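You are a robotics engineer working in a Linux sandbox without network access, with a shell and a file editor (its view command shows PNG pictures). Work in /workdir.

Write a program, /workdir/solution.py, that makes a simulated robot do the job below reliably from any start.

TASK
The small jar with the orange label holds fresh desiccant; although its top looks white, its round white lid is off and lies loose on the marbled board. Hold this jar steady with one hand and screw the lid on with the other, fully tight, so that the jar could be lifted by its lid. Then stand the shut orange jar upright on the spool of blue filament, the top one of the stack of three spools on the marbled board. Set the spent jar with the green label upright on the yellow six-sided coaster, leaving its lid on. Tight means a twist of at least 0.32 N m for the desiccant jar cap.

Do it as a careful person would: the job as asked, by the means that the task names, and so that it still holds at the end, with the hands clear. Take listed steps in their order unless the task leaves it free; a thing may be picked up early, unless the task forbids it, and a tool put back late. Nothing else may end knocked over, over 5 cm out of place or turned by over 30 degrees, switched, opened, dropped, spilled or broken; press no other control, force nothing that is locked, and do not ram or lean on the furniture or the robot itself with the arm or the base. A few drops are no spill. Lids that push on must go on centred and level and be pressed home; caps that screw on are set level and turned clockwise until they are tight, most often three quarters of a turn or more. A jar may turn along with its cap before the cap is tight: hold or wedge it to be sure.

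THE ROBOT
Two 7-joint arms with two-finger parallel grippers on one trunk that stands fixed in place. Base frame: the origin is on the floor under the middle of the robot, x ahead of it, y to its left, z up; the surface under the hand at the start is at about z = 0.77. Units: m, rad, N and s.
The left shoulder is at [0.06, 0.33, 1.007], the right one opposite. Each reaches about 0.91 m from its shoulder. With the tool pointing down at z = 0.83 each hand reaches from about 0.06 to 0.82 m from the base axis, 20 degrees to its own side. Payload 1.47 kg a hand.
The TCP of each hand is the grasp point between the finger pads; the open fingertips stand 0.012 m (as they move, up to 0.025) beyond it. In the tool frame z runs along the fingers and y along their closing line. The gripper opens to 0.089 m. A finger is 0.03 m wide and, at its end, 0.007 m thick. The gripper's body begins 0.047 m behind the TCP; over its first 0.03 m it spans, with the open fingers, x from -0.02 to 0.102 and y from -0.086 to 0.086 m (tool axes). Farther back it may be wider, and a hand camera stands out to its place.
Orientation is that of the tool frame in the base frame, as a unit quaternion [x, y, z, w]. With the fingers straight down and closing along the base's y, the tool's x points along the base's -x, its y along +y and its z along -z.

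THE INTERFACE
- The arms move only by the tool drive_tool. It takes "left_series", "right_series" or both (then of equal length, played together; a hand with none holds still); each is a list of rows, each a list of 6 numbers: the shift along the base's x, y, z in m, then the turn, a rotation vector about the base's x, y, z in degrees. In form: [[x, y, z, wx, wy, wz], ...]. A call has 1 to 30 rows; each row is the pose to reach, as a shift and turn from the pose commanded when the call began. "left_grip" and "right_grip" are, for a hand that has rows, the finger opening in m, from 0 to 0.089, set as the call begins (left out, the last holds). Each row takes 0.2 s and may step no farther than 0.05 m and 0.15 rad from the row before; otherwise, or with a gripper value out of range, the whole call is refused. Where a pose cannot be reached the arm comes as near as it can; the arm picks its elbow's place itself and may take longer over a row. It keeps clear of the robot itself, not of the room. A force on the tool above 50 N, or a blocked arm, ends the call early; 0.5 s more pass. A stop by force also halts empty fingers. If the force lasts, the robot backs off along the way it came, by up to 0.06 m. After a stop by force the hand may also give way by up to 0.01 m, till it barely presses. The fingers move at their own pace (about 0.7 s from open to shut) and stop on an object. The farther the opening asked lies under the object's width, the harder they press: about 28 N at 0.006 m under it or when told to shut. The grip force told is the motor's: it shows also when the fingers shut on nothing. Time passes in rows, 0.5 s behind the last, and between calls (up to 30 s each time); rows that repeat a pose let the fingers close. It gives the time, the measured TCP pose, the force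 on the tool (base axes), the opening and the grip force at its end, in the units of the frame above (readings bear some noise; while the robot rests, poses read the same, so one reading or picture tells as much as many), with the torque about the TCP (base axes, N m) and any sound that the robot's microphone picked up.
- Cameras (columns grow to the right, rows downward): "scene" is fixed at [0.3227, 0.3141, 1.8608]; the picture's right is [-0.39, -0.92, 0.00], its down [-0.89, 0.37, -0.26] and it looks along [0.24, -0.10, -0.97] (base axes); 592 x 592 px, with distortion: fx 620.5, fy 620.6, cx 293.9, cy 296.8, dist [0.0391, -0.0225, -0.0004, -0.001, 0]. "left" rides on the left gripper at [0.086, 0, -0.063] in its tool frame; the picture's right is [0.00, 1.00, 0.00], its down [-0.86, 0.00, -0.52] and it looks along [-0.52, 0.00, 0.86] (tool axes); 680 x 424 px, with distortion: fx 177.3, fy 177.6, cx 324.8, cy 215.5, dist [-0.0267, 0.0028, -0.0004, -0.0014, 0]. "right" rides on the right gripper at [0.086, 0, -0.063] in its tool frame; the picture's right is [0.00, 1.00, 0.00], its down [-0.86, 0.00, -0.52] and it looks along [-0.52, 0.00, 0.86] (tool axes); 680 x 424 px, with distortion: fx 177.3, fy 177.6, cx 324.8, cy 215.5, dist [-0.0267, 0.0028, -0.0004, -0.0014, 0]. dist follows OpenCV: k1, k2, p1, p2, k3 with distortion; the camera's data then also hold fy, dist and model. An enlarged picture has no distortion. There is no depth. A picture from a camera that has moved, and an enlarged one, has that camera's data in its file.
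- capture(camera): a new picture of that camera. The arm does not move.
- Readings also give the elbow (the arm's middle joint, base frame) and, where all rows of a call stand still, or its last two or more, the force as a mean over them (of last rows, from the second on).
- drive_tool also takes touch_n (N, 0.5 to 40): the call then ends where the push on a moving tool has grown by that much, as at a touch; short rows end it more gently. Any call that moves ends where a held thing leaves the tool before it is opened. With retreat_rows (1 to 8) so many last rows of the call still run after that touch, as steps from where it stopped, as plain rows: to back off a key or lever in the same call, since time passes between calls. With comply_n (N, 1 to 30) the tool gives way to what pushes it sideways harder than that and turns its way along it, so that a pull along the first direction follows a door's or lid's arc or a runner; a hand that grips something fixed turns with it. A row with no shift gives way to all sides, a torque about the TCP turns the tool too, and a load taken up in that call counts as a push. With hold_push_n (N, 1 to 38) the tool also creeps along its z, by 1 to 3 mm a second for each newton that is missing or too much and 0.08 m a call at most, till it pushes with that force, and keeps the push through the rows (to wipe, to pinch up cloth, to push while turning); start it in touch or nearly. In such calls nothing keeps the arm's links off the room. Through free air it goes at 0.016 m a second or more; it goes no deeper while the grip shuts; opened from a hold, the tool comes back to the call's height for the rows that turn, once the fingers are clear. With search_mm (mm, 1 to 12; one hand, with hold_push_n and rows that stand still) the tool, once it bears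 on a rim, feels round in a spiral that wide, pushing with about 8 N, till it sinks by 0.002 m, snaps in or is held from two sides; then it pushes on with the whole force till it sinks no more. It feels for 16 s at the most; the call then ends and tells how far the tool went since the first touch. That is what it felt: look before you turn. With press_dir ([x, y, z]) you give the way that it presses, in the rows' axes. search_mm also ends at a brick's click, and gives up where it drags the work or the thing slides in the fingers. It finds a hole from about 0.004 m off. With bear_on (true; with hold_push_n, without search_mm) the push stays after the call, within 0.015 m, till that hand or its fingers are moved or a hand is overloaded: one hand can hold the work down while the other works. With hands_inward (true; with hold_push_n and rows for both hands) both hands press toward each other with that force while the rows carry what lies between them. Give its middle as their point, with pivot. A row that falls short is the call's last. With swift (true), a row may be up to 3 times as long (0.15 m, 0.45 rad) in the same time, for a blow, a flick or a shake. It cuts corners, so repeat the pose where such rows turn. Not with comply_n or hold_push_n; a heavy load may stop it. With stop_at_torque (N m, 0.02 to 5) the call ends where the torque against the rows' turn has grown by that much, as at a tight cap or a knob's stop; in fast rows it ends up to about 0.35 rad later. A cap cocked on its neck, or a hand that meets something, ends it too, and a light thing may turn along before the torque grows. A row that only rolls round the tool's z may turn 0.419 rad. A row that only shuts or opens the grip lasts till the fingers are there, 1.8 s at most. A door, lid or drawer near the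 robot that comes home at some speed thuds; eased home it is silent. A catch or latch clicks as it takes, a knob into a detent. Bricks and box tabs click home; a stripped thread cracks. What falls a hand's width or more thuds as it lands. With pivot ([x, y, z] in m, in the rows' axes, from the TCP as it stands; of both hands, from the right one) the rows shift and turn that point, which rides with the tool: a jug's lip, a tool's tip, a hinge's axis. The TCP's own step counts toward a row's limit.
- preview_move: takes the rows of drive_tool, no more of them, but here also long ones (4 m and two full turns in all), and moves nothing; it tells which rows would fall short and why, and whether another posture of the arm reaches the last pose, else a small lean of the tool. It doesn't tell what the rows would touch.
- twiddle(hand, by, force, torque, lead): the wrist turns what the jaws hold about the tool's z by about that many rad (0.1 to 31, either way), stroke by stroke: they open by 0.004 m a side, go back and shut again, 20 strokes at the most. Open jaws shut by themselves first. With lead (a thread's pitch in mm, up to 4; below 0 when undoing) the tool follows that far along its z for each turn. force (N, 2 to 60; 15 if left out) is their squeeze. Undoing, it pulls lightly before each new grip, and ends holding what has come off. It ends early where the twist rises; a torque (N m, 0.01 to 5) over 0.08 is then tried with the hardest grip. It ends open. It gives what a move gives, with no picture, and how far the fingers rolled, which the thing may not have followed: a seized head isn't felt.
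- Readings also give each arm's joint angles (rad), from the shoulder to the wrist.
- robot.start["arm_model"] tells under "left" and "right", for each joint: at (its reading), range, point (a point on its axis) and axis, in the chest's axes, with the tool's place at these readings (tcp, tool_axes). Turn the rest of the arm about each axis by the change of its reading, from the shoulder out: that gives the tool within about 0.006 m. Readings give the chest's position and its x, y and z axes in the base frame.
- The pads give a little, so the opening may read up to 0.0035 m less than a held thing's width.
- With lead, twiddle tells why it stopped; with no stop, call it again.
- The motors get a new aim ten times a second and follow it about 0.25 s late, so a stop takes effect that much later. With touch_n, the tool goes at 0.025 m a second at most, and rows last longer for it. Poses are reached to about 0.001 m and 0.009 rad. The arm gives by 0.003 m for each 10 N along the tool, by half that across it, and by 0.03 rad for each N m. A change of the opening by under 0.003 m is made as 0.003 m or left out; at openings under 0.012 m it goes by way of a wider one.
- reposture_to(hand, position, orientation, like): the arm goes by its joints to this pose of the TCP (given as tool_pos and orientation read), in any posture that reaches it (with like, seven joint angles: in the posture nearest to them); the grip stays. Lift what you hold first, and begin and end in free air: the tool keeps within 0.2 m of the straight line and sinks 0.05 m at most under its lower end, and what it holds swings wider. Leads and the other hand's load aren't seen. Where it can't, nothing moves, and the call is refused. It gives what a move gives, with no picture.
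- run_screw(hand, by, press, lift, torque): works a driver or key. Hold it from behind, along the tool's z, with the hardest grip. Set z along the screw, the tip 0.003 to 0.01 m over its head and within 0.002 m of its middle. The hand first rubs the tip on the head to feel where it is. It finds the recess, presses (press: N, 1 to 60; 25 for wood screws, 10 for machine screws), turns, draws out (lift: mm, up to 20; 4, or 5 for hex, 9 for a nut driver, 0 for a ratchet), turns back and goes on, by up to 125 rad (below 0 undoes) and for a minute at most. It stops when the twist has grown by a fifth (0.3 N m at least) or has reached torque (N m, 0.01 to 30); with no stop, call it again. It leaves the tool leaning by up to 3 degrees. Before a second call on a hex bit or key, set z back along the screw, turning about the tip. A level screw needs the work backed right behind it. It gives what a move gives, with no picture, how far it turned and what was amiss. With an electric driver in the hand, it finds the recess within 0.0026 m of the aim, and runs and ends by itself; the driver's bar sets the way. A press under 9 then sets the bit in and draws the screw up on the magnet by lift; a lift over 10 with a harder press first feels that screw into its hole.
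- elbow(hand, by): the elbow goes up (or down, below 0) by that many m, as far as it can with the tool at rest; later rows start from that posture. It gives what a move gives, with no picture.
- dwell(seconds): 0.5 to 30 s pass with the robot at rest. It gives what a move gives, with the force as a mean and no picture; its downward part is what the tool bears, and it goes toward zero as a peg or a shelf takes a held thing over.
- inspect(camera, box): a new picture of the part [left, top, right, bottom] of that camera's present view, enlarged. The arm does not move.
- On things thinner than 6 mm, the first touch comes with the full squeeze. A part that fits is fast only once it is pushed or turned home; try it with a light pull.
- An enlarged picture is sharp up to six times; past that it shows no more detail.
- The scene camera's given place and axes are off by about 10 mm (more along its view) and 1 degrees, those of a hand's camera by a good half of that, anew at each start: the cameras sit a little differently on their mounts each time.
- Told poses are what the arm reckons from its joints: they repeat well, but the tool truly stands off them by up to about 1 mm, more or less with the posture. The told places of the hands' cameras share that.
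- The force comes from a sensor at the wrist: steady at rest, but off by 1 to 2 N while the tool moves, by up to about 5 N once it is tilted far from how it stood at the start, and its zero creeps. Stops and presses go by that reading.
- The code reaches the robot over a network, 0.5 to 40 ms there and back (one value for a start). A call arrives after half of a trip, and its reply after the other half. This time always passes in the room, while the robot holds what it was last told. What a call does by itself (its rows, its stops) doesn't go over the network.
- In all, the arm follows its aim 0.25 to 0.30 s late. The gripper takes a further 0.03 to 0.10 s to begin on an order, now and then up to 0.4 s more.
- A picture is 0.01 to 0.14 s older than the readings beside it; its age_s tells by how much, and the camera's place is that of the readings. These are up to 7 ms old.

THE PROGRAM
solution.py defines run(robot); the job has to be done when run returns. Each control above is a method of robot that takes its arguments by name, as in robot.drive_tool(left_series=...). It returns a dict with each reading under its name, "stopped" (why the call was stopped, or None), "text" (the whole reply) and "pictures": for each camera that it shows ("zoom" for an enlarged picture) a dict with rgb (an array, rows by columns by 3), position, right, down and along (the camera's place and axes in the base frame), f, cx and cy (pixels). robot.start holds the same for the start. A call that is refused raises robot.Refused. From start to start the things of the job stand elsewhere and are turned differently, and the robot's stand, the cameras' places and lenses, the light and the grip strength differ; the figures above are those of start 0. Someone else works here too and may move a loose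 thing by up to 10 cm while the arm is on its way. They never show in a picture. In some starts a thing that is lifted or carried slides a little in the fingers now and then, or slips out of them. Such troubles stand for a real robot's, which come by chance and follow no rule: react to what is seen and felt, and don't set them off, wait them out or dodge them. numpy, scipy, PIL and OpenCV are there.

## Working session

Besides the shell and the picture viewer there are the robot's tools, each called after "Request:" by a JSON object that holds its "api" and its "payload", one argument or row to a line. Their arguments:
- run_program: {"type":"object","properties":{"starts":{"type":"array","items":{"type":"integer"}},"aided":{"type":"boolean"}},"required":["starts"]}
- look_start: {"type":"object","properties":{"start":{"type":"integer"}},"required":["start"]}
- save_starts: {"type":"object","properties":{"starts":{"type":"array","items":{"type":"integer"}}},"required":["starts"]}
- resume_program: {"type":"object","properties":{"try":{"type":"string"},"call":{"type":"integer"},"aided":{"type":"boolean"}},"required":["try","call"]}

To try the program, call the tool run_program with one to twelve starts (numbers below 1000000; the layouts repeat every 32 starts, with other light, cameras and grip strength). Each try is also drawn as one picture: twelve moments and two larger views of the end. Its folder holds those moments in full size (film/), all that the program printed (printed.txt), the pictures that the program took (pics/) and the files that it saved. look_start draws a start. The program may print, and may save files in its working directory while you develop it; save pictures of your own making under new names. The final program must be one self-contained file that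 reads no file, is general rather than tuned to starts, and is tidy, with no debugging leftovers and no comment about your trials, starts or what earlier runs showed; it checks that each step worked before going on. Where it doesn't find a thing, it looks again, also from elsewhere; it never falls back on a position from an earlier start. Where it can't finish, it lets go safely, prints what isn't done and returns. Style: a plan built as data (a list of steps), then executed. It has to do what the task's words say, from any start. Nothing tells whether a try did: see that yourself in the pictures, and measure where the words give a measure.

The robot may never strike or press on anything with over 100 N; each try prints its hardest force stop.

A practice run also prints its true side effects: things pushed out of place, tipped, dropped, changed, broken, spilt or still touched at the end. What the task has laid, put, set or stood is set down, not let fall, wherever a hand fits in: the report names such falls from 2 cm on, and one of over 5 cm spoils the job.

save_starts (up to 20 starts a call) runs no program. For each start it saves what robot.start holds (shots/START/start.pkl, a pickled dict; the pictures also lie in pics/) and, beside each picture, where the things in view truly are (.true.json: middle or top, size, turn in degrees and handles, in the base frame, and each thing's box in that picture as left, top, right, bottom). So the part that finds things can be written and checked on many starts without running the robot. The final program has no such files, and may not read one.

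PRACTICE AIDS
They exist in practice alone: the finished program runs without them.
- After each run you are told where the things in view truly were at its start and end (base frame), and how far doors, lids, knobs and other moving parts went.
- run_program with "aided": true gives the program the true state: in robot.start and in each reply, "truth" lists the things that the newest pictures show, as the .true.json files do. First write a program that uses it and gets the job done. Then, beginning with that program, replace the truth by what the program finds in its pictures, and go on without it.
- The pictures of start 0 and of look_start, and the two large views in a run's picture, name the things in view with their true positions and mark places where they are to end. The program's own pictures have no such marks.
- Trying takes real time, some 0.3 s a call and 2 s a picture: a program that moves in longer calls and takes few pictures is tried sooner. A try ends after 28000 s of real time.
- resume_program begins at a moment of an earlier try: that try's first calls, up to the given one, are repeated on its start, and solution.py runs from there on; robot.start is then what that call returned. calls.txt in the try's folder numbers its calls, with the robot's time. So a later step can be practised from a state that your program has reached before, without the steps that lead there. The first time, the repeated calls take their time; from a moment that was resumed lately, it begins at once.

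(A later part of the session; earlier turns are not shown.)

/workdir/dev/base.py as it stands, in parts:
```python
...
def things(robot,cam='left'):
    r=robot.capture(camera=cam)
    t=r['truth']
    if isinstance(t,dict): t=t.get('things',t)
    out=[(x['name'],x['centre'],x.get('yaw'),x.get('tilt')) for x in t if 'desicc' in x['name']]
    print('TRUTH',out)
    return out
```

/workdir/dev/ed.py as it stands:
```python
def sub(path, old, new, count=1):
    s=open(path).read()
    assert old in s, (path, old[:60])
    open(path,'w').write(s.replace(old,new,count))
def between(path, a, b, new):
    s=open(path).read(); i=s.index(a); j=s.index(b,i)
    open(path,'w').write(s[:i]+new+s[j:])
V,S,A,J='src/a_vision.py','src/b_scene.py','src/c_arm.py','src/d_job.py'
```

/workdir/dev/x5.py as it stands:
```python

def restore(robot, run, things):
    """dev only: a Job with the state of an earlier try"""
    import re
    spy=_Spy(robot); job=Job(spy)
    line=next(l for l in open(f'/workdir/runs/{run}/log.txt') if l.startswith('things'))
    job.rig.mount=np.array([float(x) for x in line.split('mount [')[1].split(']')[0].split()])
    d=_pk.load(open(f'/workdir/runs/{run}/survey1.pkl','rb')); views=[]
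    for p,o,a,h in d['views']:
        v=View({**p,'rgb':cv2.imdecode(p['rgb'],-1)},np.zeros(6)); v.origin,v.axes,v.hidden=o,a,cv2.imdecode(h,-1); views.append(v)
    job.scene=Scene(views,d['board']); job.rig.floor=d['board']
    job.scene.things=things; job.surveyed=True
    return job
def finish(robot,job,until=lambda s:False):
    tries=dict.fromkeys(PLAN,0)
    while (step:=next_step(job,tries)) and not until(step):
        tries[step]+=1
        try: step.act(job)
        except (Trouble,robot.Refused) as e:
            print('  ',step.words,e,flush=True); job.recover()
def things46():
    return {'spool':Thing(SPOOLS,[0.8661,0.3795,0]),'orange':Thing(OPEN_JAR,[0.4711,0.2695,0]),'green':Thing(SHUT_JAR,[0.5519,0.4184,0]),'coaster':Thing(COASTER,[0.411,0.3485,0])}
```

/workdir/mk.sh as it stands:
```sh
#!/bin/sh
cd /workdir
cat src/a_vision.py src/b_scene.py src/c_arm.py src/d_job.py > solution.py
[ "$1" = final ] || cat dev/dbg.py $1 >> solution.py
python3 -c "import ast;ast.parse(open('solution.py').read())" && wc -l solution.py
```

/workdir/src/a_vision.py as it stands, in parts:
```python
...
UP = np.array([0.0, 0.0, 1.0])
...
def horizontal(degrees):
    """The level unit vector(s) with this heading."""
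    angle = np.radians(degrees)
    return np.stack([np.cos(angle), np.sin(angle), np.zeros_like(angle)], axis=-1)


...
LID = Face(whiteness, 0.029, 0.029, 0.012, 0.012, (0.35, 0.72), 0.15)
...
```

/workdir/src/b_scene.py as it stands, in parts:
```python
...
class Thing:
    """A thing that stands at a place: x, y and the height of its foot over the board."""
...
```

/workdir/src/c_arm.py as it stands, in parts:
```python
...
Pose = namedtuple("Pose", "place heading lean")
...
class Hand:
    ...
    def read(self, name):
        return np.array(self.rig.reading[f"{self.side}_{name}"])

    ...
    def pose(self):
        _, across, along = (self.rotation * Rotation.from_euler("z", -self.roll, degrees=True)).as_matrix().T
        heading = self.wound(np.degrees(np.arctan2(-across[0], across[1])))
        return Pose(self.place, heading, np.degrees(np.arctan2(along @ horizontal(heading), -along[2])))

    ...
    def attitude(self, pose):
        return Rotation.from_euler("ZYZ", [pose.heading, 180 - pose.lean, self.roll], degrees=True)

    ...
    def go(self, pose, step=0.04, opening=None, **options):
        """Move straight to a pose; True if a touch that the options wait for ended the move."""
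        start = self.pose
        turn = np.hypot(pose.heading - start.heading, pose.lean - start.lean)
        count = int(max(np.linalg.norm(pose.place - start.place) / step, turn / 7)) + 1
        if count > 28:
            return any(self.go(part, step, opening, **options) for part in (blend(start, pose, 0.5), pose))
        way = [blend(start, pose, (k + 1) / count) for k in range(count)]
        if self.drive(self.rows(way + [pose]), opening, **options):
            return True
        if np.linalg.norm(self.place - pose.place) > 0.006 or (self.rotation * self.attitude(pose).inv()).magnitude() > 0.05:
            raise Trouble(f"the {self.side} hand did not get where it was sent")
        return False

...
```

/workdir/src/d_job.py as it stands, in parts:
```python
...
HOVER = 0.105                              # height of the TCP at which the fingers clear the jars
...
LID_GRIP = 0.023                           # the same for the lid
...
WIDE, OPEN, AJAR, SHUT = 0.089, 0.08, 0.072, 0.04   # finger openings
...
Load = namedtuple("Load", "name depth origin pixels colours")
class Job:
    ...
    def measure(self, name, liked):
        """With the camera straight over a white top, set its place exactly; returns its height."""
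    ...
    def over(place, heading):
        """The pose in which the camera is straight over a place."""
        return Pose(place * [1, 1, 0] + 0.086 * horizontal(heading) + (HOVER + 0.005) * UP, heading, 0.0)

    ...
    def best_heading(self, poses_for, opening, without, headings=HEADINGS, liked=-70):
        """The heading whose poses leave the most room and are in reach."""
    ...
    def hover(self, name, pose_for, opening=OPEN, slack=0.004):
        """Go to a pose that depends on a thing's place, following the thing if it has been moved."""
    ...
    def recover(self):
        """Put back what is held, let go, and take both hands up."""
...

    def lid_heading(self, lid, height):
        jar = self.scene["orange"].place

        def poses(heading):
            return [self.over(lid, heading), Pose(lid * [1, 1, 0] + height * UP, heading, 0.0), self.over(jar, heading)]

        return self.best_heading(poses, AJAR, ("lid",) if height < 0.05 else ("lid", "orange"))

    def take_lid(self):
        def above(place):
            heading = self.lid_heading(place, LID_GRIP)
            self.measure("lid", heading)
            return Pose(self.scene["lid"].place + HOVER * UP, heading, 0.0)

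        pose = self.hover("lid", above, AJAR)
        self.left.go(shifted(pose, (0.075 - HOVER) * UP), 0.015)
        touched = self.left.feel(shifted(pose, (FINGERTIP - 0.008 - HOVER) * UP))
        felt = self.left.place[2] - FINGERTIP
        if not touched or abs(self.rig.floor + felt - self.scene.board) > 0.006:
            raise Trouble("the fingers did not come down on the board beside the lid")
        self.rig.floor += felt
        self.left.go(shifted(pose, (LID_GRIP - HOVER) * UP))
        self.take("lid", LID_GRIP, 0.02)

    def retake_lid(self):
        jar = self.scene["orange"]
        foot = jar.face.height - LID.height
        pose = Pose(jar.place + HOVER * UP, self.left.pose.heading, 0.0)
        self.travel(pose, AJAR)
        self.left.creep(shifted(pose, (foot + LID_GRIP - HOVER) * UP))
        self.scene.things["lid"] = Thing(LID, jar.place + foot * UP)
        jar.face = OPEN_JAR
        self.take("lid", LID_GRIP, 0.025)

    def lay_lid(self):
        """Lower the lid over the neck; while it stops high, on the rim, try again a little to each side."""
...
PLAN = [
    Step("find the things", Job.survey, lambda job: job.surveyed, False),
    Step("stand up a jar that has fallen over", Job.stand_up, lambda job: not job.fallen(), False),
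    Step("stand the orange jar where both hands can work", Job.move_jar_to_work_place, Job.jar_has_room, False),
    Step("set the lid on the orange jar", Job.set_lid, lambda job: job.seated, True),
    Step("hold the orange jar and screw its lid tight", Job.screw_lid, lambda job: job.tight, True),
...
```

```bash
cd /workdir; cat > /tmp/e.py <<'EOF'
exec(open('dev/ed.py').read())
between(J,"    def lid_heading(self, lid, height):","        pose = self.hover(\"lid\"",
'''    def take_lid(self):
        """Feel for the board on both sides of the lid, and grip the lid just over it."""
        def above(place):
            def poses(heading):
                return [self.over(place, heading), Pose(place + LID_GRIP * UP, heading, 0.0),
                        self.over(self.scene["orange"].place, heading)]

            heading = self.best_heading(poses, AJAR, ("lid",))
            self.measure("lid", heading)
            return Pose(self.scene["lid"].place + HOVER * UP, heading, 0.0)

''')
sub(J,'''    def retake_lid(self):
''','''    def retake_lid(self):
        """Take a lid that lies badly off the jar again."""
''')
sub(A,'''        if np.linalg.norm(self.place - pose.place) > 0.006 or (self.rotation * self.attitude(pose).inv()).magnitude() > 0.05:
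''','''        turn_left = (self.rotation * self.attitude(pose).inv()).magnitude()
        if np.linalg.norm(self.place - pose.place) > 0.006 or turn_left > 0.05:
''')
EOF
python3 /tmp/e.py; cat > dev/x7.py <<'EOF'

def run(robot):
    global LID_GRIP
    job=restore(robot,'020_start46',things46()); job.rig.floor=0.7865
    job.scene.things['lid']=Thing(LID,[0.4417,0.1985,0])
    job.load=Load('lid',LID_GRIP,Pose(np.array([0.4419,0.1979,0.023]),-70.,0.),None,None)
    sd=job.set_down
    def set_down(p):
        sd(p); e=1000*(job.left.place-[0.4711,0.2695,0]); print('c %.1f h %.1f z %.1f'%(e@horizontal(20.),e@horizontal(-70.),e[2]))
    job.set_down=set_down
    LID_GRIP-=0.0045
    try: job.lay_lid()
    except Trouble as e: print(e); LID_GRIP+=0.0045; job.recover()
    finish(robot,job,lambda s:s is PLAN[5]); print('tight',job.tight)
EOF
./mk.sh "dev/x5.py dev/x7.py"
```

```text
1394 solution.py
```

Request:
{"api": "resume_program", "payload": {
  "try": "020_start46",
  "call": 53
}}

```text
start 46: the program ran to its end; ended at 204 s after 119 calls; force stops 0; side effects: none; picture: runs/026_start46/film.png
truly, at the start (base frame, m): desiccant jar middle [0.511, 0.281, 0.815], turned -28.0 degrees; filament spool middle [0.865, 0.382, 0.951], turned -10.0 degrees; desiccant jar middle [0.55, 0.42, 0.815], turned -90.0 degrees; hexagon coaster middle [0.409, 0.349, 0.789], turned -83.0 degrees; first filament printer head middle [0.696, 0.07, 0.945], slid to 0.0 (shut 0.0, open 0.235); memory stick middle [0.573, 0.03, 0.812], turned 90.0 degrees; desiccant jar cap middle [0.44, 0.2, 0.792], turned -90.0 degrees; first filament printer home button middle [0.544, -0.105, 0.821], slid to -0.0 (shut 0.0, open 0.003); first filament printer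 heat button middle [0.544, -0.131, 0.821], slid to -0.0 (shut 0.0, open 0.003); first filament printer first levelling wheel middle [0.67, 0.035, 0.853], turned to 0.0 degrees (shut -90.0, open 90.0); first filament printer feed tube middle [0.747, -0.025, 0.977]; first filament printer feed button middle [0.544, -0.156, 0.821], slid to -0.0 (shut 0.0, open 0.003); first filament printer gantry middle [0.757, 0.029, 0.962], slid to -0.0004 (shut -0.012, open 0.2); first filament printer extruder lever middle [0.781, 0.065, 1.011], turned to 0.0 degrees (shut 0.0, open 40.0); first filament printer print button middle [0.544, -0.182, 0.821], slid to -0.0 (shut 0.0, open 0.003); first filament printer middle [0.73, -0.012, 1.098], turned -90.0 degrees
truly, at the end (base frame, m): desiccant jar middle [0.471, 0.251, 0.815], turned -38.0 degrees; filament spool middle [0.865, 0.382, 0.951], turned -10.0 degrees; desiccant jar middle [0.55, 0.42, 0.815], turned -90.0 degrees; hexagon coaster middle [0.409, 0.349, 0.789], turned -83.0 degrees; desiccant jar cap middle [0.471, 0.251, 0.842], turned 7.0 degrees; memory stick middle [0.573, 0.03, 0.812], turned 90.0 degrees; desiccant jar cap middle [0.55, 0.42, 0.842], turned -90.0 degrees; first filament printer first levelling wheel middle [0.67, 0.035, 0.853], turned to 0.0 degrees (shut -90.0, open 90.0); first filament printer head middle [0.696, 0.07, 0.945], slid to 0.0 (shut 0.0, open 0.235); first filament printer home button middle [0.544, -0.105, 0.821], slid to -0.0 (shut 0.0, open 0.003); first filament printer wiring loom middle [0.728, 0.223, 0.857]; first filament printer heat button middle [0.544, -0.131, 0.821], slid to -0.0 (shut 0.0, open 0.003); first filament printer feed button middle [0.544, -0.156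, 0.821], slid to -0.0 (shut 0.0, open 0.003); marbled board middle [0.715, 0.095, 0.778], turned -90.0 degrees; first filament printer print button middle [0.544, -0.182, 0.821], slid to -0.0 (shut 0.0, open 0.003); first filament printer stop button middle [0.544, -0.207, 0.821], slid to -0.0 (shut 0.0, open 0.003)
truly, parts that move: first filament printer head slides from 0 (shut) to 235 (open) mm: 0 at the start, 0 to 0 on the way, 0 at the end; first filament printer home button slides from 0 (shut) to 3 (open) mm: -0 at the start, -0 to -0 on the way, -0 at the end; first filament printer heat button slides from 0 (shut) to 3 (open) mm: -0 at the start, -0 to -0 on the way, -0 at the end; first filament printer first levelling wheel turns from -90 (shut) to 90 (open) degrees: 0 at the start, 0 to 0 on the way, 0 at the end; first filament printer feed button slides from 0 (shut) to 3 (open) mm: -0 at the start, -0 to -0 on the way, -0 at the end; first filament printer gantry slides from -12 (shut) to 200 (open) mm: -0.4 at the start, -0.4 to -0.4 on the way, -0.4 at the end; first filament printer extruder lever turns from 0 (shut) to 40 (open) degrees: 0 at the start, 0 to 0 on the way, 0 at the end; first filament printer print button slides from 0 (shut) to 3 (open) mm: -0 at the start, -0 to -0 on the way, -0 at the end
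c 1.0 h -0.4 z 81.3
c -2.0 h 0.3 z 81.3
c 2.6 h 0.1 z 81.5
c -0.8 h 1.6 z 75.8
c -2.1 h -2.7 z 75.8
c 1.6 h 1.8 z 75.9
c 1.4 h -2.1 z 75.8
the lid does not go over the neck
c -7.8 h 18.5 z 35.0
the lid is tight after 263 degrees, at 0.54 N m
tight True
```

```bash
cd /workdir; ./mk.sh final; awk 'length>120{print FILENAME":"FNR": "length}' solution.py; md5sum solution.py; rm -rf src_bak_027; cp -r src src_bak_027; df -h /workdir | tail -1
```

```text
1277 solution.py
cbf95e5e465e4ff7c63a9d64f4b85e86  solution.py
/dev/vda        252G  3.5G   78G   5% /
```

Request:
{"api": "run_program", "payload": {
  "starts": [48,49,50,51,52,53,54,55,56,57,58,59]
}}

```text
start 48: the program ran to its end; ended at 273 s after 232 calls; force stops 0; side effects: none; picture: runs/027_start48/film.png
truly, at the start (base frame, m): desiccant jar middle [0.447, 0.331, 0.815], turned 151.0 degrees; filament spool middle [0.815, 0.382, 0.951], turned -10.0 degrees; desiccant jar middle [0.5, 0.42, 0.815], turned -90.0 degrees; hexagon coaster middle [0.466, 0.554, 0.789], turned -173.0 degrees; first filament printer head middle [0.646, 0.07, 0.945], slid to 0.0 (shut 0.0, open 0.235); desiccant jar cap middle [0.39, 0.2, 0.792], turned -90.0 degrees
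truly, at the end (base frame, m): desiccant jar middle [0.787, 0.387, 1.013], turned -152.0 degrees; filament spool middle [0.815, 0.382, 0.951], turned -10.0 degrees; desiccant jar middle [0.466, 0.553, 0.822], turned -90.0 degrees; hexagon coaster middle [0.466, 0.554, 0.789], turned -173.0 degrees; first filament printer home button middle [0.494, -0.105, 0.821], slid to -0.0 (shut 0.0, open 0.003); first filament printer heat button middle [0.494, -0.131, 0.821], slid to -0.0 (shut 0.0, open 0.003); first filament printer feed button middle [0.494, -0.156, 0.821], slid to -0.0 (shut 0.0, open 0.003); memory stick middle [0.523, 0.03, 0.812], turned 90.0 degrees; first filament printer print button middle [0.494, -0.182, 0.821], slid to -0.0 (shut 0.0, open 0.003); first filament printer stop button middle [0.494, -0.207, 0.821], slid to -0.0 (shut 0.0, open 0.003); first filament printer file button middle [0.52, -0.21, 0.836], slid to -0.0 (shut 0.0, open 0.003); first filament printer first levelling wheel middle [0.62, 0.035, 0.853], turned to 0.0 degrees (shut -90.0, open 90.0); desiccant jar cap middle [0.466, 0.553, 0.849], turned -90.0 degrees; first filament printer head middle [0.646, 0.07, 0.945], slid to 0.0 (shut 0.0, open 0.235); first filament printer second levelling wheel middle [0.62, -0.141, 0.853], turned to 0.0 degrees (shut -90.0, open 90.0); first filament printer power switch middle [0.605, -0.198, 0.838], turned to -9.0 degrees (shut -9.0, open 9.0)
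truly, parts that move: first filament printer head slides from 0 (shut) to 235 (open) mm: 0 at the start, 0 to 0 on the way, 0 at the end; first filament printer home button slides from 0 (shut) to 3 (open) mm: -0 at the start, -0 to -0 on the way, -0 at the end; first filament printer heat button slides from 0 (shut) to 3 (open) mm: -0 at the start, -0 to -0 on the way, -0 at the end; first filament printer feed button slides from 0 (shut) to 3 (open) mm: -0 at the start, -0 to -0 on the way, -0 at the end; first filament printer print button slides from 0 (shut) to 3 (open) mm: -0 at the start, -0 to -0 on the way, -0 at the end; first filament printer stop button slides from 0 (shut) to 3 (open) mm: -0 at the start, -0 to -0 on the way, -0 at the end; first filament printer file button slides from 0 (shut) to 3 (open) mm: -0 at the start, -0 to -0 on the way, -0 at the end; first filament printer first levelling wheel turns from -90 (shut) to 90 (open) degrees: 0 at the start, 0 to 0 on the way, 0 at the end
stand the orange jar where both hands can work: the fingers have not got the orange jar
the lid is tight after 263 degrees, at 0.51 N m
all done

start 49: the program ran to its end; ended at 200 s after 166 calls; force stops 0; side effects: none; picture: runs/027_start49/film.png
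truly, at the start (base frame, m): desiccant jar middle [0.373, 0.365, 0.815], turned 18.0 degrees; filament spool middle [0.815, 0.382, 0.951], turned -10.0 degrees; desiccant jar middle [0.5, 0.42, 0.815], turned -90.0 degrees; hexagon coaster middle [0.396, 0.551, 0.789], turned -60.0 degrees; first filament printer head middle [0.646, 0.07, 0.945], slid to 0.0 (shut 0.0, open 0.235); memory stick middle [0.523, 0.03, 0.812], turned 90.0 degrees; first filament printer feed tube middle [0.697, -0.025, 0.977]; first filament printer home button middle [0.494, -0.105, 0.821], slid to -0.0 (shut 0.0, open 0.003); first filament printer heat button middle [0.494, -0.131, 0.821], slid to -0.0 (shut 0.0, open 0.003); first filament printer gantry middle [0.707, 0.029, 0.962], slid to -0.0004 (shut -0.012, open 0.2); first filament printer first levelling wheel middle [0.62, 0.035, 0.853], turned to 0.0 degrees (shut -90.0, open 90.0); first filament printer feed button middle [0.494, -0.156, 0.821], slid to -0.0 (shut 0.0, open 0.003); first filament printer extruder lever middle [0.731, 0.065, 1.011], turned to 0.0 degrees (shut 0.0, open 40.0); first filament printer print button middle [0.494, -0.182, 0.821], slid to -0.0 (shut 0.0, open 0.003); first filament printer middle [0.68, -0.012, 1.098], turned -90.0 degrees; desiccant jar cap middle [0.39, 0.2, 0.792], turned -90.0 degrees
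truly, at the end (base frame, m): desiccant jar middle [0.79, 0.387, 1.013], turned 76.0 degrees; filament spool middle [0.815, 0.382, 0.951], turned -10.0 degrees; desiccant jar middle [0.396, 0.552, 0.822], turned -90.0 degrees; hexagon coaster middle [0.396, 0.551, 0.789], turned -60.0 degrees; first filament printer home button middle [0.494, -0.105, 0.821], slid to -0.0 (shut 0.0, open 0.003); first filament printer heat button middle [0.494, -0.131, 0.821], slid to -0.0 (shut 0.0, open 0.003); first filament printer feed button middle [0.494, -0.156, 0.821], slid to -0.0 (shut 0.0, open 0.003); memory stick middle [0.523, 0.03, 0.812], turned 90.0 degrees; first filament printer print button middle [0.494, -0.182, 0.821], slid to -0.0 (shut 0.0, open 0.003); first filament printer stop button middle [0.494, -0.207, 0.821], slid to -0.0 (shut 0.0, open 0.003); first filament printer file button middle [0.52, -0.21, 0.836], slid to -0.0 (shut 0.0, open 0.003); desiccant jar cap middle [0.396, 0.552, 0.849], turned -90.0 degrees; first filament printer first levelling wheel middle [0.62, 0.035, 0.853], turned to 0.0 degrees (shut -90.0, open 90.0); first filament printer head middle [0.646, 0.07, 0.945], slid to 0.0 (shut 0.0, open 0.235); first filament printer second levelling wheel middle [0.62, -0.141, 0.853], turned to 0.0 degrees (shut -90.0, open 90.0); first filament printer power switch middle [0.605, -0.198, 0.838], turned to -9.0 degrees (shut -9.0, open 9.0)
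truly, parts that move: first filament printer head slides from 0 (shut) to 235 (open) mm: 0 at the start, 0 to 0 on the way, 0 at the end; first filament printer home button slides from 0 (shut) to 3 (open) mm: -0 at the start, -0 to -0 on the way, -0 at the end; first filament printer heat button slides from 0 (shut) to 3 (open) mm: -0 at the start, -0 to -0 on the way, -0 at the end; first filament printer gantry slides from -12 (shut) to 200 (open) mm: -0.4 at the start, -0.4 to -0.4 on the way, -0.4 at the end; first filament printer first levelling wheel turns from -90 (shut) to 90 (open) degrees: 0 at the start, 0 to 0 on the way, 0 at the end; first filament printer feed button slides from 0 (shut) to 3 (open) mm: -0 at the start, -0 to -0 on the way, -0 at the end; first filament printer extruder lever turns from 0 (shut) to 40 (open) degrees: 0 at the start, 0 to 0 on the way, 0 at the end; first filament printer print button slides from 0 (shut) to 3 (open) mm: -0 at the start, -0 to -0 on the way, -0 at the end
the lid is tight after 265 degrees, at 0.54 N m
all done

start 50: the program ran to its end; ended at 224 s after 189 calls; force stops 0; side effects: none; picture: runs/027_start50/film.png
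truly, at the start (base frame, m): desiccant jar middle [0.344, 0.365, 0.815], turned -145.0 degrees; filament spool middle [0.765, 0.432, 0.951], turned -10.0 degrees; desiccant jar middle [0.45, 0.47, 0.815], turned -90.0 degrees; hexagon coaster middle [0.421, 0.564, 0.789], turned 179.0 degrees; desiccant jar cap middle [0.45, 0.47, 0.842], turned -90.0 degrees; first filament printer head middle [0.596, 0.12, 0.945], slid to 0.0 (shut 0.0, open 0.235); first filament printer feed tube middle [0.647, 0.025, 0.977]; first filament printer home button middle [0.444, -0.055, 0.821], slid to -0.0 (shut 0.0, open 0.003); first filament printer extruder lever middle [0.681, 0.115, 1.011], turned to 0.0 degrees (shut 0.0, open 40.0); first filament printer gantry middle [0.657, 0.079, 0.962], slid to -0.0004 (shut -0.012, open 0.2); first filament printer heat button middle [0.444, -0.081, 0.821], slid to -0.0 (shut 0.0, open 0.003); memory stick middle [0.473, 0.08, 0.812], turned 90.0 degrees; first filament printer feed button middle [0.444, -0.106, 0.821], slid to -0.0 (shut 0.0, open 0.003); first filament printer first levelling wheel middle [0.57, 0.085, 0.853], turned to 0.0 degrees (shut -90.0, open 90.0); first filament printer print button middle [0.444, -0.132, 0.821], slid to -0.0 (shut 0.0, open 0.003); first filament printer middle [0.63, 0.038, 1.098], turned -90.0 degrees
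truly, at the end (base frame, m): desiccant jar middle [0.736, 0.435, 1.013], turned -62.0 degrees; filament spool middle [0.765, 0.432, 0.951], turned -10.0 degrees; desiccant jar middle [0.422, 0.564, 0.822], turned -90.0 degrees; hexagon coaster middle [0.421, 0.564, 0.789], turned 179.0 degrees; first filament printer home button middle [0.444, -0.055, 0.821], slid to -0.0 (shut 0.0, open 0.003); first filament printer heat button middle [0.444, -0.081, 0.821], slid to -0.0 (shut 0.0, open 0.003); first filament printer feed button middle [0.444, -0.106, 0.821], slid to -0.0 (shut 0.0, open 0.003); first filament printer print button middle [0.444, -0.132, 0.821], slid to -0.0 (shut 0.0, open 0.003); first filament printer stop button middle [0.444, -0.157, 0.821], slid to -0.0 (shut 0.0, open 0.003); first filament printer file button middle [0.47, -0.16, 0.836], slid to -0.0 (shut 0.0, open 0.003); memory stick middle [0.473, 0.08, 0.812], turned 90.0 degrees; first filament printer second levelling wheel middle [0.57, -0.091, 0.853], turned to 0.0 degrees (shut -90.0, open 90.0); first filament printer power switch middle [0.555, -0.148, 0.838], turned to -9.0 degrees (shut -9.0, open 9.0); first filament printer first levelling wheel middle [0.57, 0.085, 0.853], turned to 0.0 degrees (shut -90.0, open 90.0); first filament printer head middle [0.596, 0.12, 0.945], slid to 0.0 (shut 0.0, open 0.235); first filament printer feed tube middle [0.647, 0.025, 0.977]
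truly, parts that move: first filament printer head slides from 0 (shut) to 235 (open) mm: 0 at the start, 0 to 0 on the way, 0 at the end; first filament printer home button slides from 0 (shut) to 3 (open) mm: -0 at the start, -0 to -0 on the way, -0 at the end; first filament printer extruder lever turns from 0 (shut) to 40 (open) degrees: 0 at the start, 0 to 0 on the way, 0 at the end; first filament printer gantry slides from -12 (shut) to 200 (open) mm: -0.4 at the start, -0.4 to -0.4 on the way, -0.4 at the end; first filament printer heat button slides from 0 (shut) to 3 (open) mm: -0 at the start, -0 to -0 on the way, -0 at the end; first filament printer feed button slides from 0 (shut) to 3 (open) mm: -0 at the start, -0 to -0 on the way, -0 at the end; first filament printer first levelling wheel turns from -90 (shut) to 90 (open) degrees: 0 at the start, 0 to 0 on the way, 0 at the end; first filament printer print button slides from 0 (shut) to 3 (open) mm: -0 at the start, -0 to -0 on the way, -0 at the end
the lid is tight after 267 degrees, at 0.56 N m
all done

start 51: the program ran to its end; ended at 206 s after 167 calls; force stops 0; side effects: none; picture: runs/027_start51/film.png
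truly, at the start (base frame, m): desiccant jar middle [0.425, 0.272, 0.815], turned -137.0 degrees; filament spool middle [0.865, 0.382, 0.951], turned -10.0 degrees; desiccant jar middle [0.55, 0.42, 0.815], turned -90.0 degrees; hexagon coaster middle [0.427, 0.406, 0.789], turned 3.0 degrees; first filament printer head middle [0.696, 0.07, 0.945], slid to 0.0 (shut 0.0, open 0.235); first filament printer home button middle [0.544, -0.105, 0.821], slid to -0.0 (shut 0.0, open 0.003); memory stick middle [0.573, 0.03, 0.812], turned 90.0 degrees; first filament printer heat button middle [0.544, -0.131, 0.821], slid to -0.0 (shut 0.0, open 0.003); first filament printer feed tube middle [0.747, -0.025, 0.977]; first filament printer feed button middle [0.544, -0.156, 0.821], slid to -0.0 (shut 0.0, open 0.003); desiccant jar cap middle [0.55, 0.42, 0.842], turned -90.0 degrees; first filament printer gantry middle [0.757, 0.029, 0.962], slid to -0.0004 (shut -0.012, open 0.2); first filament printer first levelling wheel middle [0.67, 0.035, 0.853], turned to 0.0 degrees (shut -90.0, open 90.0); desiccant jar cap middle [0.44, 0.2, 0.792], turned -90.0 degrees; first filament printer extruder lever middle [0.781, 0.065, 1.011], turned to 0.0 degrees (shut 0.0, open 40.0); first filament printer print button middle [0.544, -0.182, 0.821], slid to -0.0 (shut 0.0, open 0.003)
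truly, at the end (base frame, m): desiccant jar middle [0.837, 0.388, 1.013], turned -18.0 degrees; filament spool middle [0.865, 0.382, 0.951], turned -10.0 degrees; desiccant jar middle [0.427, 0.407, 0.822], turned -90.0 degrees; hexagon coaster middle [0.427, 0.406, 0.789], turned 3.0 degrees; first filament printer home button middle [0.544, -0.105, 0.821], slid to -0.0 (shut 0.0, open 0.003); first filament printer heat button middle [0.544, -0.131, 0.821], slid to -0.0 (shut 0.0, open 0.003); desiccant jar cap middle [0.427, 0.407, 0.849], turned -90.0 degrees; first filament printer feed button middle [0.544, -0.156, 0.821], slid to -0.0 (shut 0.0, open 0.003); memory stick middle [0.573, 0.03, 0.812], turned 90.0 degrees; first filament printer print button middle [0.544, -0.182, 0.821], slid to -0.0 (shut 0.0, open 0.003); first filament printer stop button middle [0.544, -0.207, 0.821], slid to -0.0 (shut 0.0, open 0.003); first filament printer file button middle [0.57, -0.21, 0.836], slid to -0.0 (shut 0.0, open 0.003); first filament printer first levelling wheel middle [0.67, 0.035, 0.853], turned to 0.0 degrees (shut -90.0, open 90.0); first filament printer head middle [0.696, 0.07, 0.945], slid to 0.0 (shut 0.0, open 0.235); first filament printer second levelling wheel middle [0.67, -0.141, 0.853], turned to 0.0 degrees (shut -90.0, open 90.0); first filament printer power switch middle [0.655, -0.198, 0.838], turned to -9.0 degrees (shut -9.0, open 9.0)
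truly, parts that move: first filament printer head slides from 0 (shut) to 235 (open) mm: 0 at the start, 0 to 0 on the way, 0 at the end; first filament printer home button slides from 0 (shut) to 3 (open) mm: -0 at the start, -0 to -0 on the way, -0 at the end; first filament printer heat button slides from 0 (shut) to 3 (open) mm: -0 at the start, -0 to -0 on the way, -0 at the end; first filament printer feed button slides from 0 (shut) to 3 (open) mm: -0 at the start, -0 to -0 on the way, -0 at the end; first filament printer gantry slides from -12 (shut) to 200 (open) mm: -0.4 at the start, -0.4 to -0.4 on the way, -0.4 at the end; first filament printer first levelling wheel turns from -90 (shut) to 90 (open) degrees: 0 at the start, 0 to 0 on the way, 0 at the end; first filament printer extruder lever turns from 0 (shut) to 40 (open) degrees: 0 at the start, 0 to 0 on the way, 0 at the end; first filament printer print button slides from 0 (shut) to 3 (open) mm: -0 at the start, -0 to -0 on the way, -0 at the end
the lid is tight after 265 degrees, at 0.51 N m
all done

start 52: the program ran to its end; ended at 205 s after 165 calls; force stops 0; side effects: none; picture: runs/027_start52/film.png
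truly, at the start (base frame, m): desiccant jar middle [0.427, 0.294, 0.815], turned -178.0 degrees; filament spool middle [0.815, 0.382, 0.951], turned -10.0 degrees; desiccant jar middle [0.5, 0.42, 0.815], turned -90.0 degrees; hexagon coaster middle [0.549, 0.575, 0.789], turned -101.0 degrees; desiccant jar cap middle [0.5, 0.42, 0.842], turned -90.0 degrees; first filament printer head middle [0.646, 0.07, 0.945], slid to 0.0 (shut 0.0, open 0.235)
truly, at the end (base frame, m): desiccant jar middle [0.789, 0.387, 1.013], turned -120.0 degrees; filament spool middle [0.815, 0.382, 0.951], turned -10.0 degrees; desiccant jar middle [0.548, 0.575, 0.822], turned -90.0 degrees; hexagon coaster middle [0.549, 0.575, 0.789], turned -101.0 degrees; first filament printer home button middle [0.494, -0.105, 0.821], slid to -0.0 (shut 0.0, open 0.003); first filament printer heat button middle [0.494, -0.131, 0.821], slid to -0.0 (shut 0.0, open 0.003); first filament printer feed button middle [0.494, -0.156, 0.821], slid to -0.0 (shut 0.0, open 0.003); memory stick middle [0.523, 0.03, 0.812], turned 90.0 degrees; first filament printer print button middle [0.494, -0.182, 0.821], slid to -0.0 (shut 0.0, open 0.003); first filament printer stop button middle [0.494, -0.207, 0.821], slid to -0.0 (shut 0.0, open 0.003); first filament printer file button middle [0.52, -0.21, 0.836], slid to -0.0 (shut 0.0, open 0.003); first filament printer first levelling wheel middle [0.62, 0.035, 0.853], turned to 0.0 degrees (shut -90.0, open 90.0); first filament printer head middle [0.646, 0.07, 0.945], slid to 0.0 (shut 0.0, open 0.235); first filament printer second levelling wheel middle [0.62, -0.141, 0.853], turned to 0.0 degrees (shut -90.0, open 90.0); desiccant jar cap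 middle [0.548, 0.575, 0.849], turned -90.0 degrees; first filament printer feed tube middle [0.697, -0.025, 0.977]
truly, parts that move: first filament printer head slides from 0 (shut) to 235 (open) mm: 0 at the start, 0 to 0 on the way, 0 at the end; first filament printer home button slides from 0 (shut) to 3 (open) mm: -0 at the start, -0 to -0 on the way, -0 at the end; first filament printer heat button slides from 0 (shut) to 3 (open) mm: -0 at the start, -0 to -0 on the way, -0 at the end; first filament printer feed button slides from 0 (shut) to 3 (open) mm: -0 at the start, -0 to -0 on the way, -0 at the end; first filament printer print button slides from 0 (shut) to 3 (open) mm: -0 at the start, -0 to -0 on the way, -0 at the end; first filament printer stop button slides from 0 (shut) to 3 (open) mm: -0 at the start, -0 to -0 on the way, -0 at the end; first filament printer file button slides from 0 (shut) to 3 (open) mm: -0 at the start, -0 to -0 on the way, -0 at the end; first filament printer first levelling wheel turns from -90 (shut) to 90 (open) degrees: 0 at the start, 0 to 0 on the way, 0 at the end
the lid is tight after 264 degrees, at 0.54 N m
all done

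start 53: the program ran to its end; ended at 230 s after 190 calls; force stops 0; side effects: none; picture: runs/027_start53/film.png
truly, at the start (base frame, m): desiccant jar middle [0.4, 0.34, 0.815], turned 174.0 degrees; filament spool middle [0.865, 0.432, 0.951], turned -10.0 degrees; desiccant jar middle [0.55, 0.47, 0.815], turned -90.0 degrees; hexagon coaster middle [0.601, 0.348, 0.789], turned 110.0 degrees; first filament printer home button middle [0.544, -0.055, 0.821], slid to -0.0 (shut 0.0, open 0.003); first filament printer heat button middle [0.544, -0.081, 0.821], slid to -0.0 (shut 0.0, open 0.003); memory stick middle [0.573, 0.08, 0.812], turned 90.0 degrees; first filament printer head middle [0.696, 0.12, 0.945], slid to 0.0 (shut 0.0, open 0.235); first filament printer feed button middle [0.544, -0.106, 0.821], slid to -0.0 (shut 0.0, open 0.003); first filament printer print button middle [0.544, -0.132, 0.821], slid to -0.0 (shut 0.0, open 0.003); first filament printer feed tube middle [0.747, 0.025, 0.977]; first filament printer stop button middle [0.544, -0.157, 0.821], slid to -0.0 (shut 0.0, open 0.003); first filament printer file button middle [0.57, -0.16, 0.836], slid to -0.0 (shut 0.0, open 0.003); desiccant jar cap middle [0.55, 0.47, 0.842], turned -90.0 degrees; first filament printer first levelling wheel middle [0.67, 0.085, 0.853], turned to 0.0 degrees (shut -90.0, open 90.0); desiccant jar cap middle [0.44, 0.25, 0.792], turned -90.0 degrees
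truly, at the end (base frame, m): desiccant jar middle [0.834, 0.435, 1.013], turned -124.0 degrees; filament spool middle [0.865, 0.432, 0.951], turned -10.0 degrees; desiccant jar middle [0.6, 0.35, 0.822], turned -90.0 degrees; hexagon coaster middle [0.601, 0.348, 0.789], turned 110.0 degrees; first filament printer home button middle [0.544, -0.055, 0.821], slid to -0.0 (shut 0.0, open 0.003); first filament printer heat button middle [0.544, -0.081, 0.821], slid to -0.0 (shut 0.0, open 0.003); first filament printer feed button middle [0.544, -0.106, 0.821], slid to -0.0 (shut 0.0, open 0.003); first filament printer print button middle [0.544, -0.132, 0.821], slid to -0.0 (shut 0.0, open 0.003); first filament printer stop button middle [0.544, -0.157, 0.821], slid to -0.0 (shut 0.0, open 0.003); first filament printer file button middle [0.57, -0.16, 0.836], slid to -0.0 (shut 0.0, open 0.003); memory stick middle [0.573, 0.08, 0.812], turned 90.0 degrees; desiccant jar cap middle [0.6, 0.35, 0.849], turned -90.0 degrees; first filament printer second levelling wheel middle [0.67, -0.091, 0.853], turned to 0.0 degrees (shut -90.0, open 90.0); first filament printer power switch middle [0.655, -0.148, 0.838], turned to -9.0 degrees (shut -9.0, open 9.0); first filament printer first levelling wheel middle [0.67, 0.085, 0.853], turned to 0.0 degrees (shut -90.0, open 90.0); first filament printer head middle [0.696, 0.12, 0.945], slid to 0.0 (shut 0.0, open 0.235)
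truly, parts that move: first filament printer home button slides from 0 (shut) to 3 (open) mm: -0 at the start, -0 to -0 on the way, -0 at the end; first filament printer heat button slides from 0 (shut) to 3 (open) mm: -0 at the start, -0 to -0 on the way, -0 at the end; first filament printer head slides from 0 (shut) to 235 (open) mm: 0 at the start, 0 to 0 on the way, 0 at the end; first filament printer feed button slides from 0 (shut) to 3 (open) mm: -0 at the start, -0 to -0 on the way, -0 at the end; first filament printer print button slides from 0 (shut) to 3 (open) mm: -0 at the start, -0 to -0 on the way, -0 at the end; first filament printer stop button slides from 0 (shut) to 3 (open) mm: -0 at the start, -0 to -0 on the way, -0 at the end; first filament printer file button slides from 0 (shut) to 3 (open) mm: -0 at the start, -0 to -0 on the way, -0 at the end; first filament printer first levelling wheel turns from -90 (shut) to 90 (open) degrees: 0 at the start, 0 to 0 on the way, 0 at the end
the lid is tight after 265 degrees, at 0.52 N m
all done

start 54: the program ran to its end; ended at 226 s after 188 calls; force stops 0; side effects: none; picture: runs/027_start54/film.png
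truly, at the start (base frame, m): desiccant jar middle [0.396, 0.282, 0.815], turned 93.0 degrees; filament spool middle [0.865, 0.382, 0.951], turned -10.0 degrees; desiccant jar middle [0.55, 0.42, 0.815], turned -90.0 degrees; hexagon coaster middle [0.468, 0.531, 0.789], turned -25.0 degrees; desiccant jar cap middle [0.55, 0.42, 0.842], turned -90.0 degrees; desiccant jar cap middle [0.44, 0.2, 0.792], turned -90.0 degrees
truly, at the end (base frame, m): desiccant jar middle [0.838, 0.387, 1.013], turned 149.0 degrees; filament spool middle [0.865, 0.382, 0.951], turned -10.0 degrees; desiccant jar middle [0.468, 0.531, 0.822], turned -90.0 degrees; hexagon coaster middle [0.468, 0.531, 0.789], turned -25.0 degrees; first filament printer home button middle [0.544, -0.105, 0.821], slid to -0.0 (shut 0.0, open 0.003); first filament printer heat button middle [0.544, -0.131, 0.821], slid to -0.0 (shut 0.0, open 0.003); first filament printer feed button middle [0.544, -0.156, 0.821], slid to -0.0 (shut 0.0, open 0.003); memory stick middle [0.573, 0.03, 0.812], turned 90.0 degrees; first filament printer print button middle [0.544, -0.182, 0.821], slid to -0.0 (shut 0.0, open 0.003); desiccant jar cap middle [0.468, 0.531, 0.849], turned -90.0 degrees; first filament printer stop button middle [0.544, -0.207, 0.821], slid to -0.0 (shut 0.0, open 0.003); first filament printer file button middle [0.57, -0.21, 0.836], slid to -0.0 (shut 0.0, open 0.003); first filament printer first levelling wheel middle [0.67, 0.035, 0.853], turned to 0.0 degrees (shut -90.0, open 90.0); first filament printer head middle [0.696, 0.07, 0.945], slid to 0.0 (shut 0.0, open 0.235); first filament printer second levelling wheel middle [0.67, -0.141, 0.853], turned to 0.0 degrees (shut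 -90.0, open 90.0); first filament printer power switch middle [0.655, -0.198, 0.838], turned to -9.0 degrees (shut -9.0, open 9.0)
truly, parts that move: first filament printer home button slides from 0 (shut) to 3 (open) mm: -0 at the start, -0 to -0 on the way, -0 at the end; first filament printer heat button slides from 0 (shut) to 3 (open) mm: -0 at the start, -0 to -0 on the way, -0 at the end; first filament printer feed button slides from 0 (shut) to 3 (open) mm: -0 at the start, -0 to -0 on the way, -0 at the end; first filament printer print button slides from 0 (shut) to 3 (open) mm: -0 at the start, -0 to -0 on the way, -0 at the end; first filament printer stop button slides from 0 (shut) to 3 (open) mm: -0 at the start, -0 to -0 on the way, -0 at the end; first filament printer file button slides from 0 (shut) to 3 (open) mm: -0 at the start, -0 to -0 on the way, -0 at the end; first filament printer first levelling wheel turns from -90 (shut) to 90 (open) degrees: 0 at the start, 0 to 0 on the way, 0 at the end; first filament printer head slides from 0 (shut) to 235 (open) mm: 0 at the start, 0 to 0 on the way, 0 at the end
the lid is tight after 265 degrees, at 0.54 N m
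all done

start 55: the program ran to its end; ended at 232 s after 193 calls; force stops 0; side effects: none; picture: runs/027_start55/film.png
truly, at the start (base frame, m): desiccant jar middle [0.343, 0.409, 0.815], turned -50.0 degrees; filament spool middle [0.815, 0.432, 0.951], turned -10.0 degrees; desiccant jar middle [0.5, 0.47, 0.815], turned -90.0 degrees; hexagon coaster middle [0.391, 0.541, 0.789], turned 74.0 degrees; first filament printer home button middle [0.494, -0.055, 0.821], slid to -0.0 (shut 0.0, open 0.003); first filament printer heat button middle [0.494, -0.081, 0.821], slid to -0.0 (shut 0.0, open 0.003); first filament printer feed button middle [0.494, -0.106, 0.821], slid to -0.0 (shut 0.0, open 0.003); first filament printer head middle [0.646, 0.12, 0.945], slid to 0.0 (shut 0.0, open 0.235); desiccant jar cap middle [0.5, 0.47, 0.842], turned -90.0 degrees; first filament printer print button middle [0.494, -0.132, 0.821], slid to -0.0 (shut 0.0, open 0.003); first filament printer feed tube middle [0.697, 0.025, 0.977]; memory stick middle [0.523, 0.08, 0.812], turned 90.0 degrees; first filament printer file button middle [0.52, -0.16, 0.836], slid to -0.0 (shut 0.0, open 0.003); first filament printer stop button middle [0.494, -0.157, 0.821], slid to -0.0 (shut 0.0, open 0.003)
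truly, at the end (base frame, m): desiccant jar middle [0.79, 0.434, 1.013], turned 98.0 degrees; filament spool middle [0.815, 0.432, 0.951], turned -10.0 degrees; desiccant jar middle [0.391, 0.541, 0.822], turned -90.0 degrees; hexagon coaster middle [0.391, 0.541, 0.789], turned 74.0 degrees; first filament printer home button middle [0.494, -0.055, 0.821], slid to -0.0 (shut 0.0, open 0.003); first filament printer heat button middle [0.494, -0.081, 0.821], slid to -0.0 (shut 0.0, open 0.003); first filament printer feed button middle [0.494, -0.106, 0.821], slid to -0.0 (shut 0.0, open 0.003); first filament printer print button middle [0.494, -0.132, 0.821], slid to -0.0 (shut 0.0, open 0.003); first filament printer stop button middle [0.494, -0.157, 0.821], slid to -0.0 (shut 0.0, open 0.003); first filament printer file button middle [0.52, -0.16, 0.836], slid to -0.0 (shut 0.0, open 0.003); memory stick middle [0.523, 0.08, 0.812], turned 90.0 degrees; desiccant jar cap middle [0.391, 0.541, 0.849], turned -90.0 degrees; first filament printer second levelling wheel middle [0.62, -0.091, 0.853], turned to 0.0 degrees (shut -90.0, open 90.0); first filament printer power switch middle [0.605, -0.148, 0.838], turned to -9.0 degrees (shut -9.0, open 9.0); first filament printer first levelling wheel middle [0.62, 0.085, 0.853], turned to 0.0 degrees (shut -90.0, open 90.0); first filament printer head middle [0.646, 0.12, 0.945], slid to 0.0 (shut 0.0, open 0.235)
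truly, parts that move: first filament printer home button slides from 0 (shut) to 3 (open) mm: -0 at the start, -0 to -0 on the way, -0 at the end; first filament printer heat button slides from 0 (shut) to 3 (open) mm: -0 at the start, -0 to -0 on the way, -0 at the end; first filament printer feed button slides from 0 (shut) to 3 (open) mm: -0 at the start, -0 to -0 on the way, -0 at the end; first filament printer head slides from 0 (shut) to 235 (open) mm: 0 at the start, 0 to 0 on the way, 0 at the end; first filament printer print button slides from 0 (shut) to 3 (open) mm: -0 at the start, -0 to -0 on the way, -0 at the end; first filament printer file button slides from 0 (shut) to 3 (open) mm: -0 at the start, -0 to -0 on the way, -0 at the end; first filament printer stop button slides from 0 (shut) to 3 (open) mm: -0 at the start, -0 to -0 on the way, -0 at the end; first filament printer second levelling wheel turns from -90 (shut) to 90 (open) degrees: 0 at the start, 0 to 0 on the way, 0 at the end
the lid is tight after 270 degrees, at 0.51 N m
all done

start 56: the program ran to its end; ended at 247 s after 199 calls; force stops 0; side effects: none; picture: runs/027_start56/film.png
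truly, at the start (base frame, m): desiccant jar middle [0.499, 0.278, 0.815], turned -104.0 degrees; filament spool middle [0.865, 0.382, 0.951], turned -10.0 degrees; desiccant jar middle [0.55, 0.42, 0.815], turned -90.0 degrees; hexagon coaster middle [0.609, 0.3, 0.789], turned 148.0 degrees; desiccant jar cap middle [0.55, 0.42, 0.842], turned -90.0 degrees
truly, at the end (base frame, m): desiccant jar middle [0.838, 0.388, 1.013], turned -17.0 degrees; filament spool middle [0.865, 0.382, 0.951], turned -10.0 degrees; desiccant jar middle [0.609, 0.299, 0.822], turned -90.0 degrees; hexagon coaster middle [0.609, 0.3, 0.789], turned 148.0 degrees; first filament printer heat button middle [0.544, -0.131, 0.821], slid to -0.0 (shut 0.0, open 0.003); first filament printer feed button middle [0.544, -0.156, 0.821], slid to -0.0 (shut 0.0, open 0.003); memory stick middle [0.573, 0.03, 0.812], turned 90.0 degrees; first filament printer print button middle [0.544, -0.182, 0.821], slid to -0.0 (shut 0.0, open 0.003); first filament printer stop button middle [0.544, -0.207, 0.821], slid to -0.0 (shut 0.0, open 0.003); first filament printer file button middle [0.57, -0.21, 0.836], slid to -0.0 (shut 0.0, open 0.003); desiccant jar cap middle [0.609, 0.299, 0.849], turned -90.0 degrees; first filament printer first levelling wheel middle [0.67, 0.035, 0.853], turned to 0.0 degrees (shut -90.0, open 90.0); first filament printer head middle [0.696, 0.07, 0.945], slid to 0.0 (shut 0.0, open 0.235); first filament printer second levelling wheel middle [0.67, -0.141, 0.853], turned to 0.0 degrees (shut -90.0, open 90.0); first filament printer power switch middle [0.655, -0.198, 0.838], turned to -9.0 degrees (shut -9.0, open 9.0); first filament printer feed tube middle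 [0.747, -0.025, 0.977]
truly, parts that move: first filament printer home button slides from 0 (shut) to 3 (open) mm: -0 at the start, -0 to -0 on the way, -0 at the end; first filament printer heat button slides from 0 (shut) to 3 (open) mm: -0 at the start, -0 to -0 on the way, -0 at the end; first filament printer feed button slides from 0 (shut) to 3 (open) mm: -0 at the start, -0 to -0 on the way, -0 at the end; first filament printer print button slides from 0 (shut) to 3 (open) mm: -0 at the start, -0 to -0 on the way, -0 at the end; first filament printer stop button slides from 0 (shut) to 3 (open) mm: -0 at the start, -0 to -0 on the way, -0 at the end; first filament printer file button slides from 0 (shut) to 3 (open) mm: -0 at the start, -0 to -0 on the way, -0 at the end; first filament printer first levelling wheel turns from -90 (shut) to 90 (open) degrees: 0 at the start, 0 to 0 on the way, 0 at the end; first filament printer head slides from 0 (shut) to 235 (open) mm: 0 at the start, 0 to 0 on the way, 0 at the end
stand the orange jar where both hands can work: the orange jar is no longer where it was
the lid is tight after 264 degrees, at 0.54 N m
all done

start 57: the program ran to its end; ended at 298 s after 256 calls; force stops 0; side effects: none; picture: runs/027_start57/film.png
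truly, at the start (base frame, m): desiccant jar middle [0.35, 0.358, 0.815], turned -36.0 degrees; filament spool middle [0.815, 0.382, 0.951], turned -10.0 degrees; desiccant jar middle [0.5, 0.42, 0.815], turned -90.0 degrees; hexagon coaster middle [0.615, 0.482, 0.789], turned -48.0 degrees; first filament printer head middle [0.646, 0.07, 0.945], slid to 0.0 (shut 0.0, open 0.235); memory stick middle [0.523, 0.03, 0.812], turned 90.0 degrees; desiccant jar cap middle [0.39, 0.2, 0.792], turned -90.0 degrees; first filament printer home button middle [0.494, -0.105, 0.821], slid to -0.0 (shut 0.0, open 0.003); first filament printer heat button middle [0.494, -0.131, 0.821], slid to -0.0 (shut 0.0, open 0.003); first filament printer feed tube middle [0.697, -0.025, 0.977]; first filament printer first levelling wheel middle [0.62, 0.035, 0.853], turned to 0.0 degrees (shut -90.0, open 90.0); first filament printer feed button middle [0.494, -0.156, 0.821], slid to -0.0 (shut 0.0, open 0.003); first filament printer gantry middle [0.707, 0.029, 0.962], slid to -0.0004 (shut -0.012, open 0.2); first filament printer extruder lever middle [0.731, 0.065, 1.011], turned to 0.0 degrees (shut 0.0, open 40.0)
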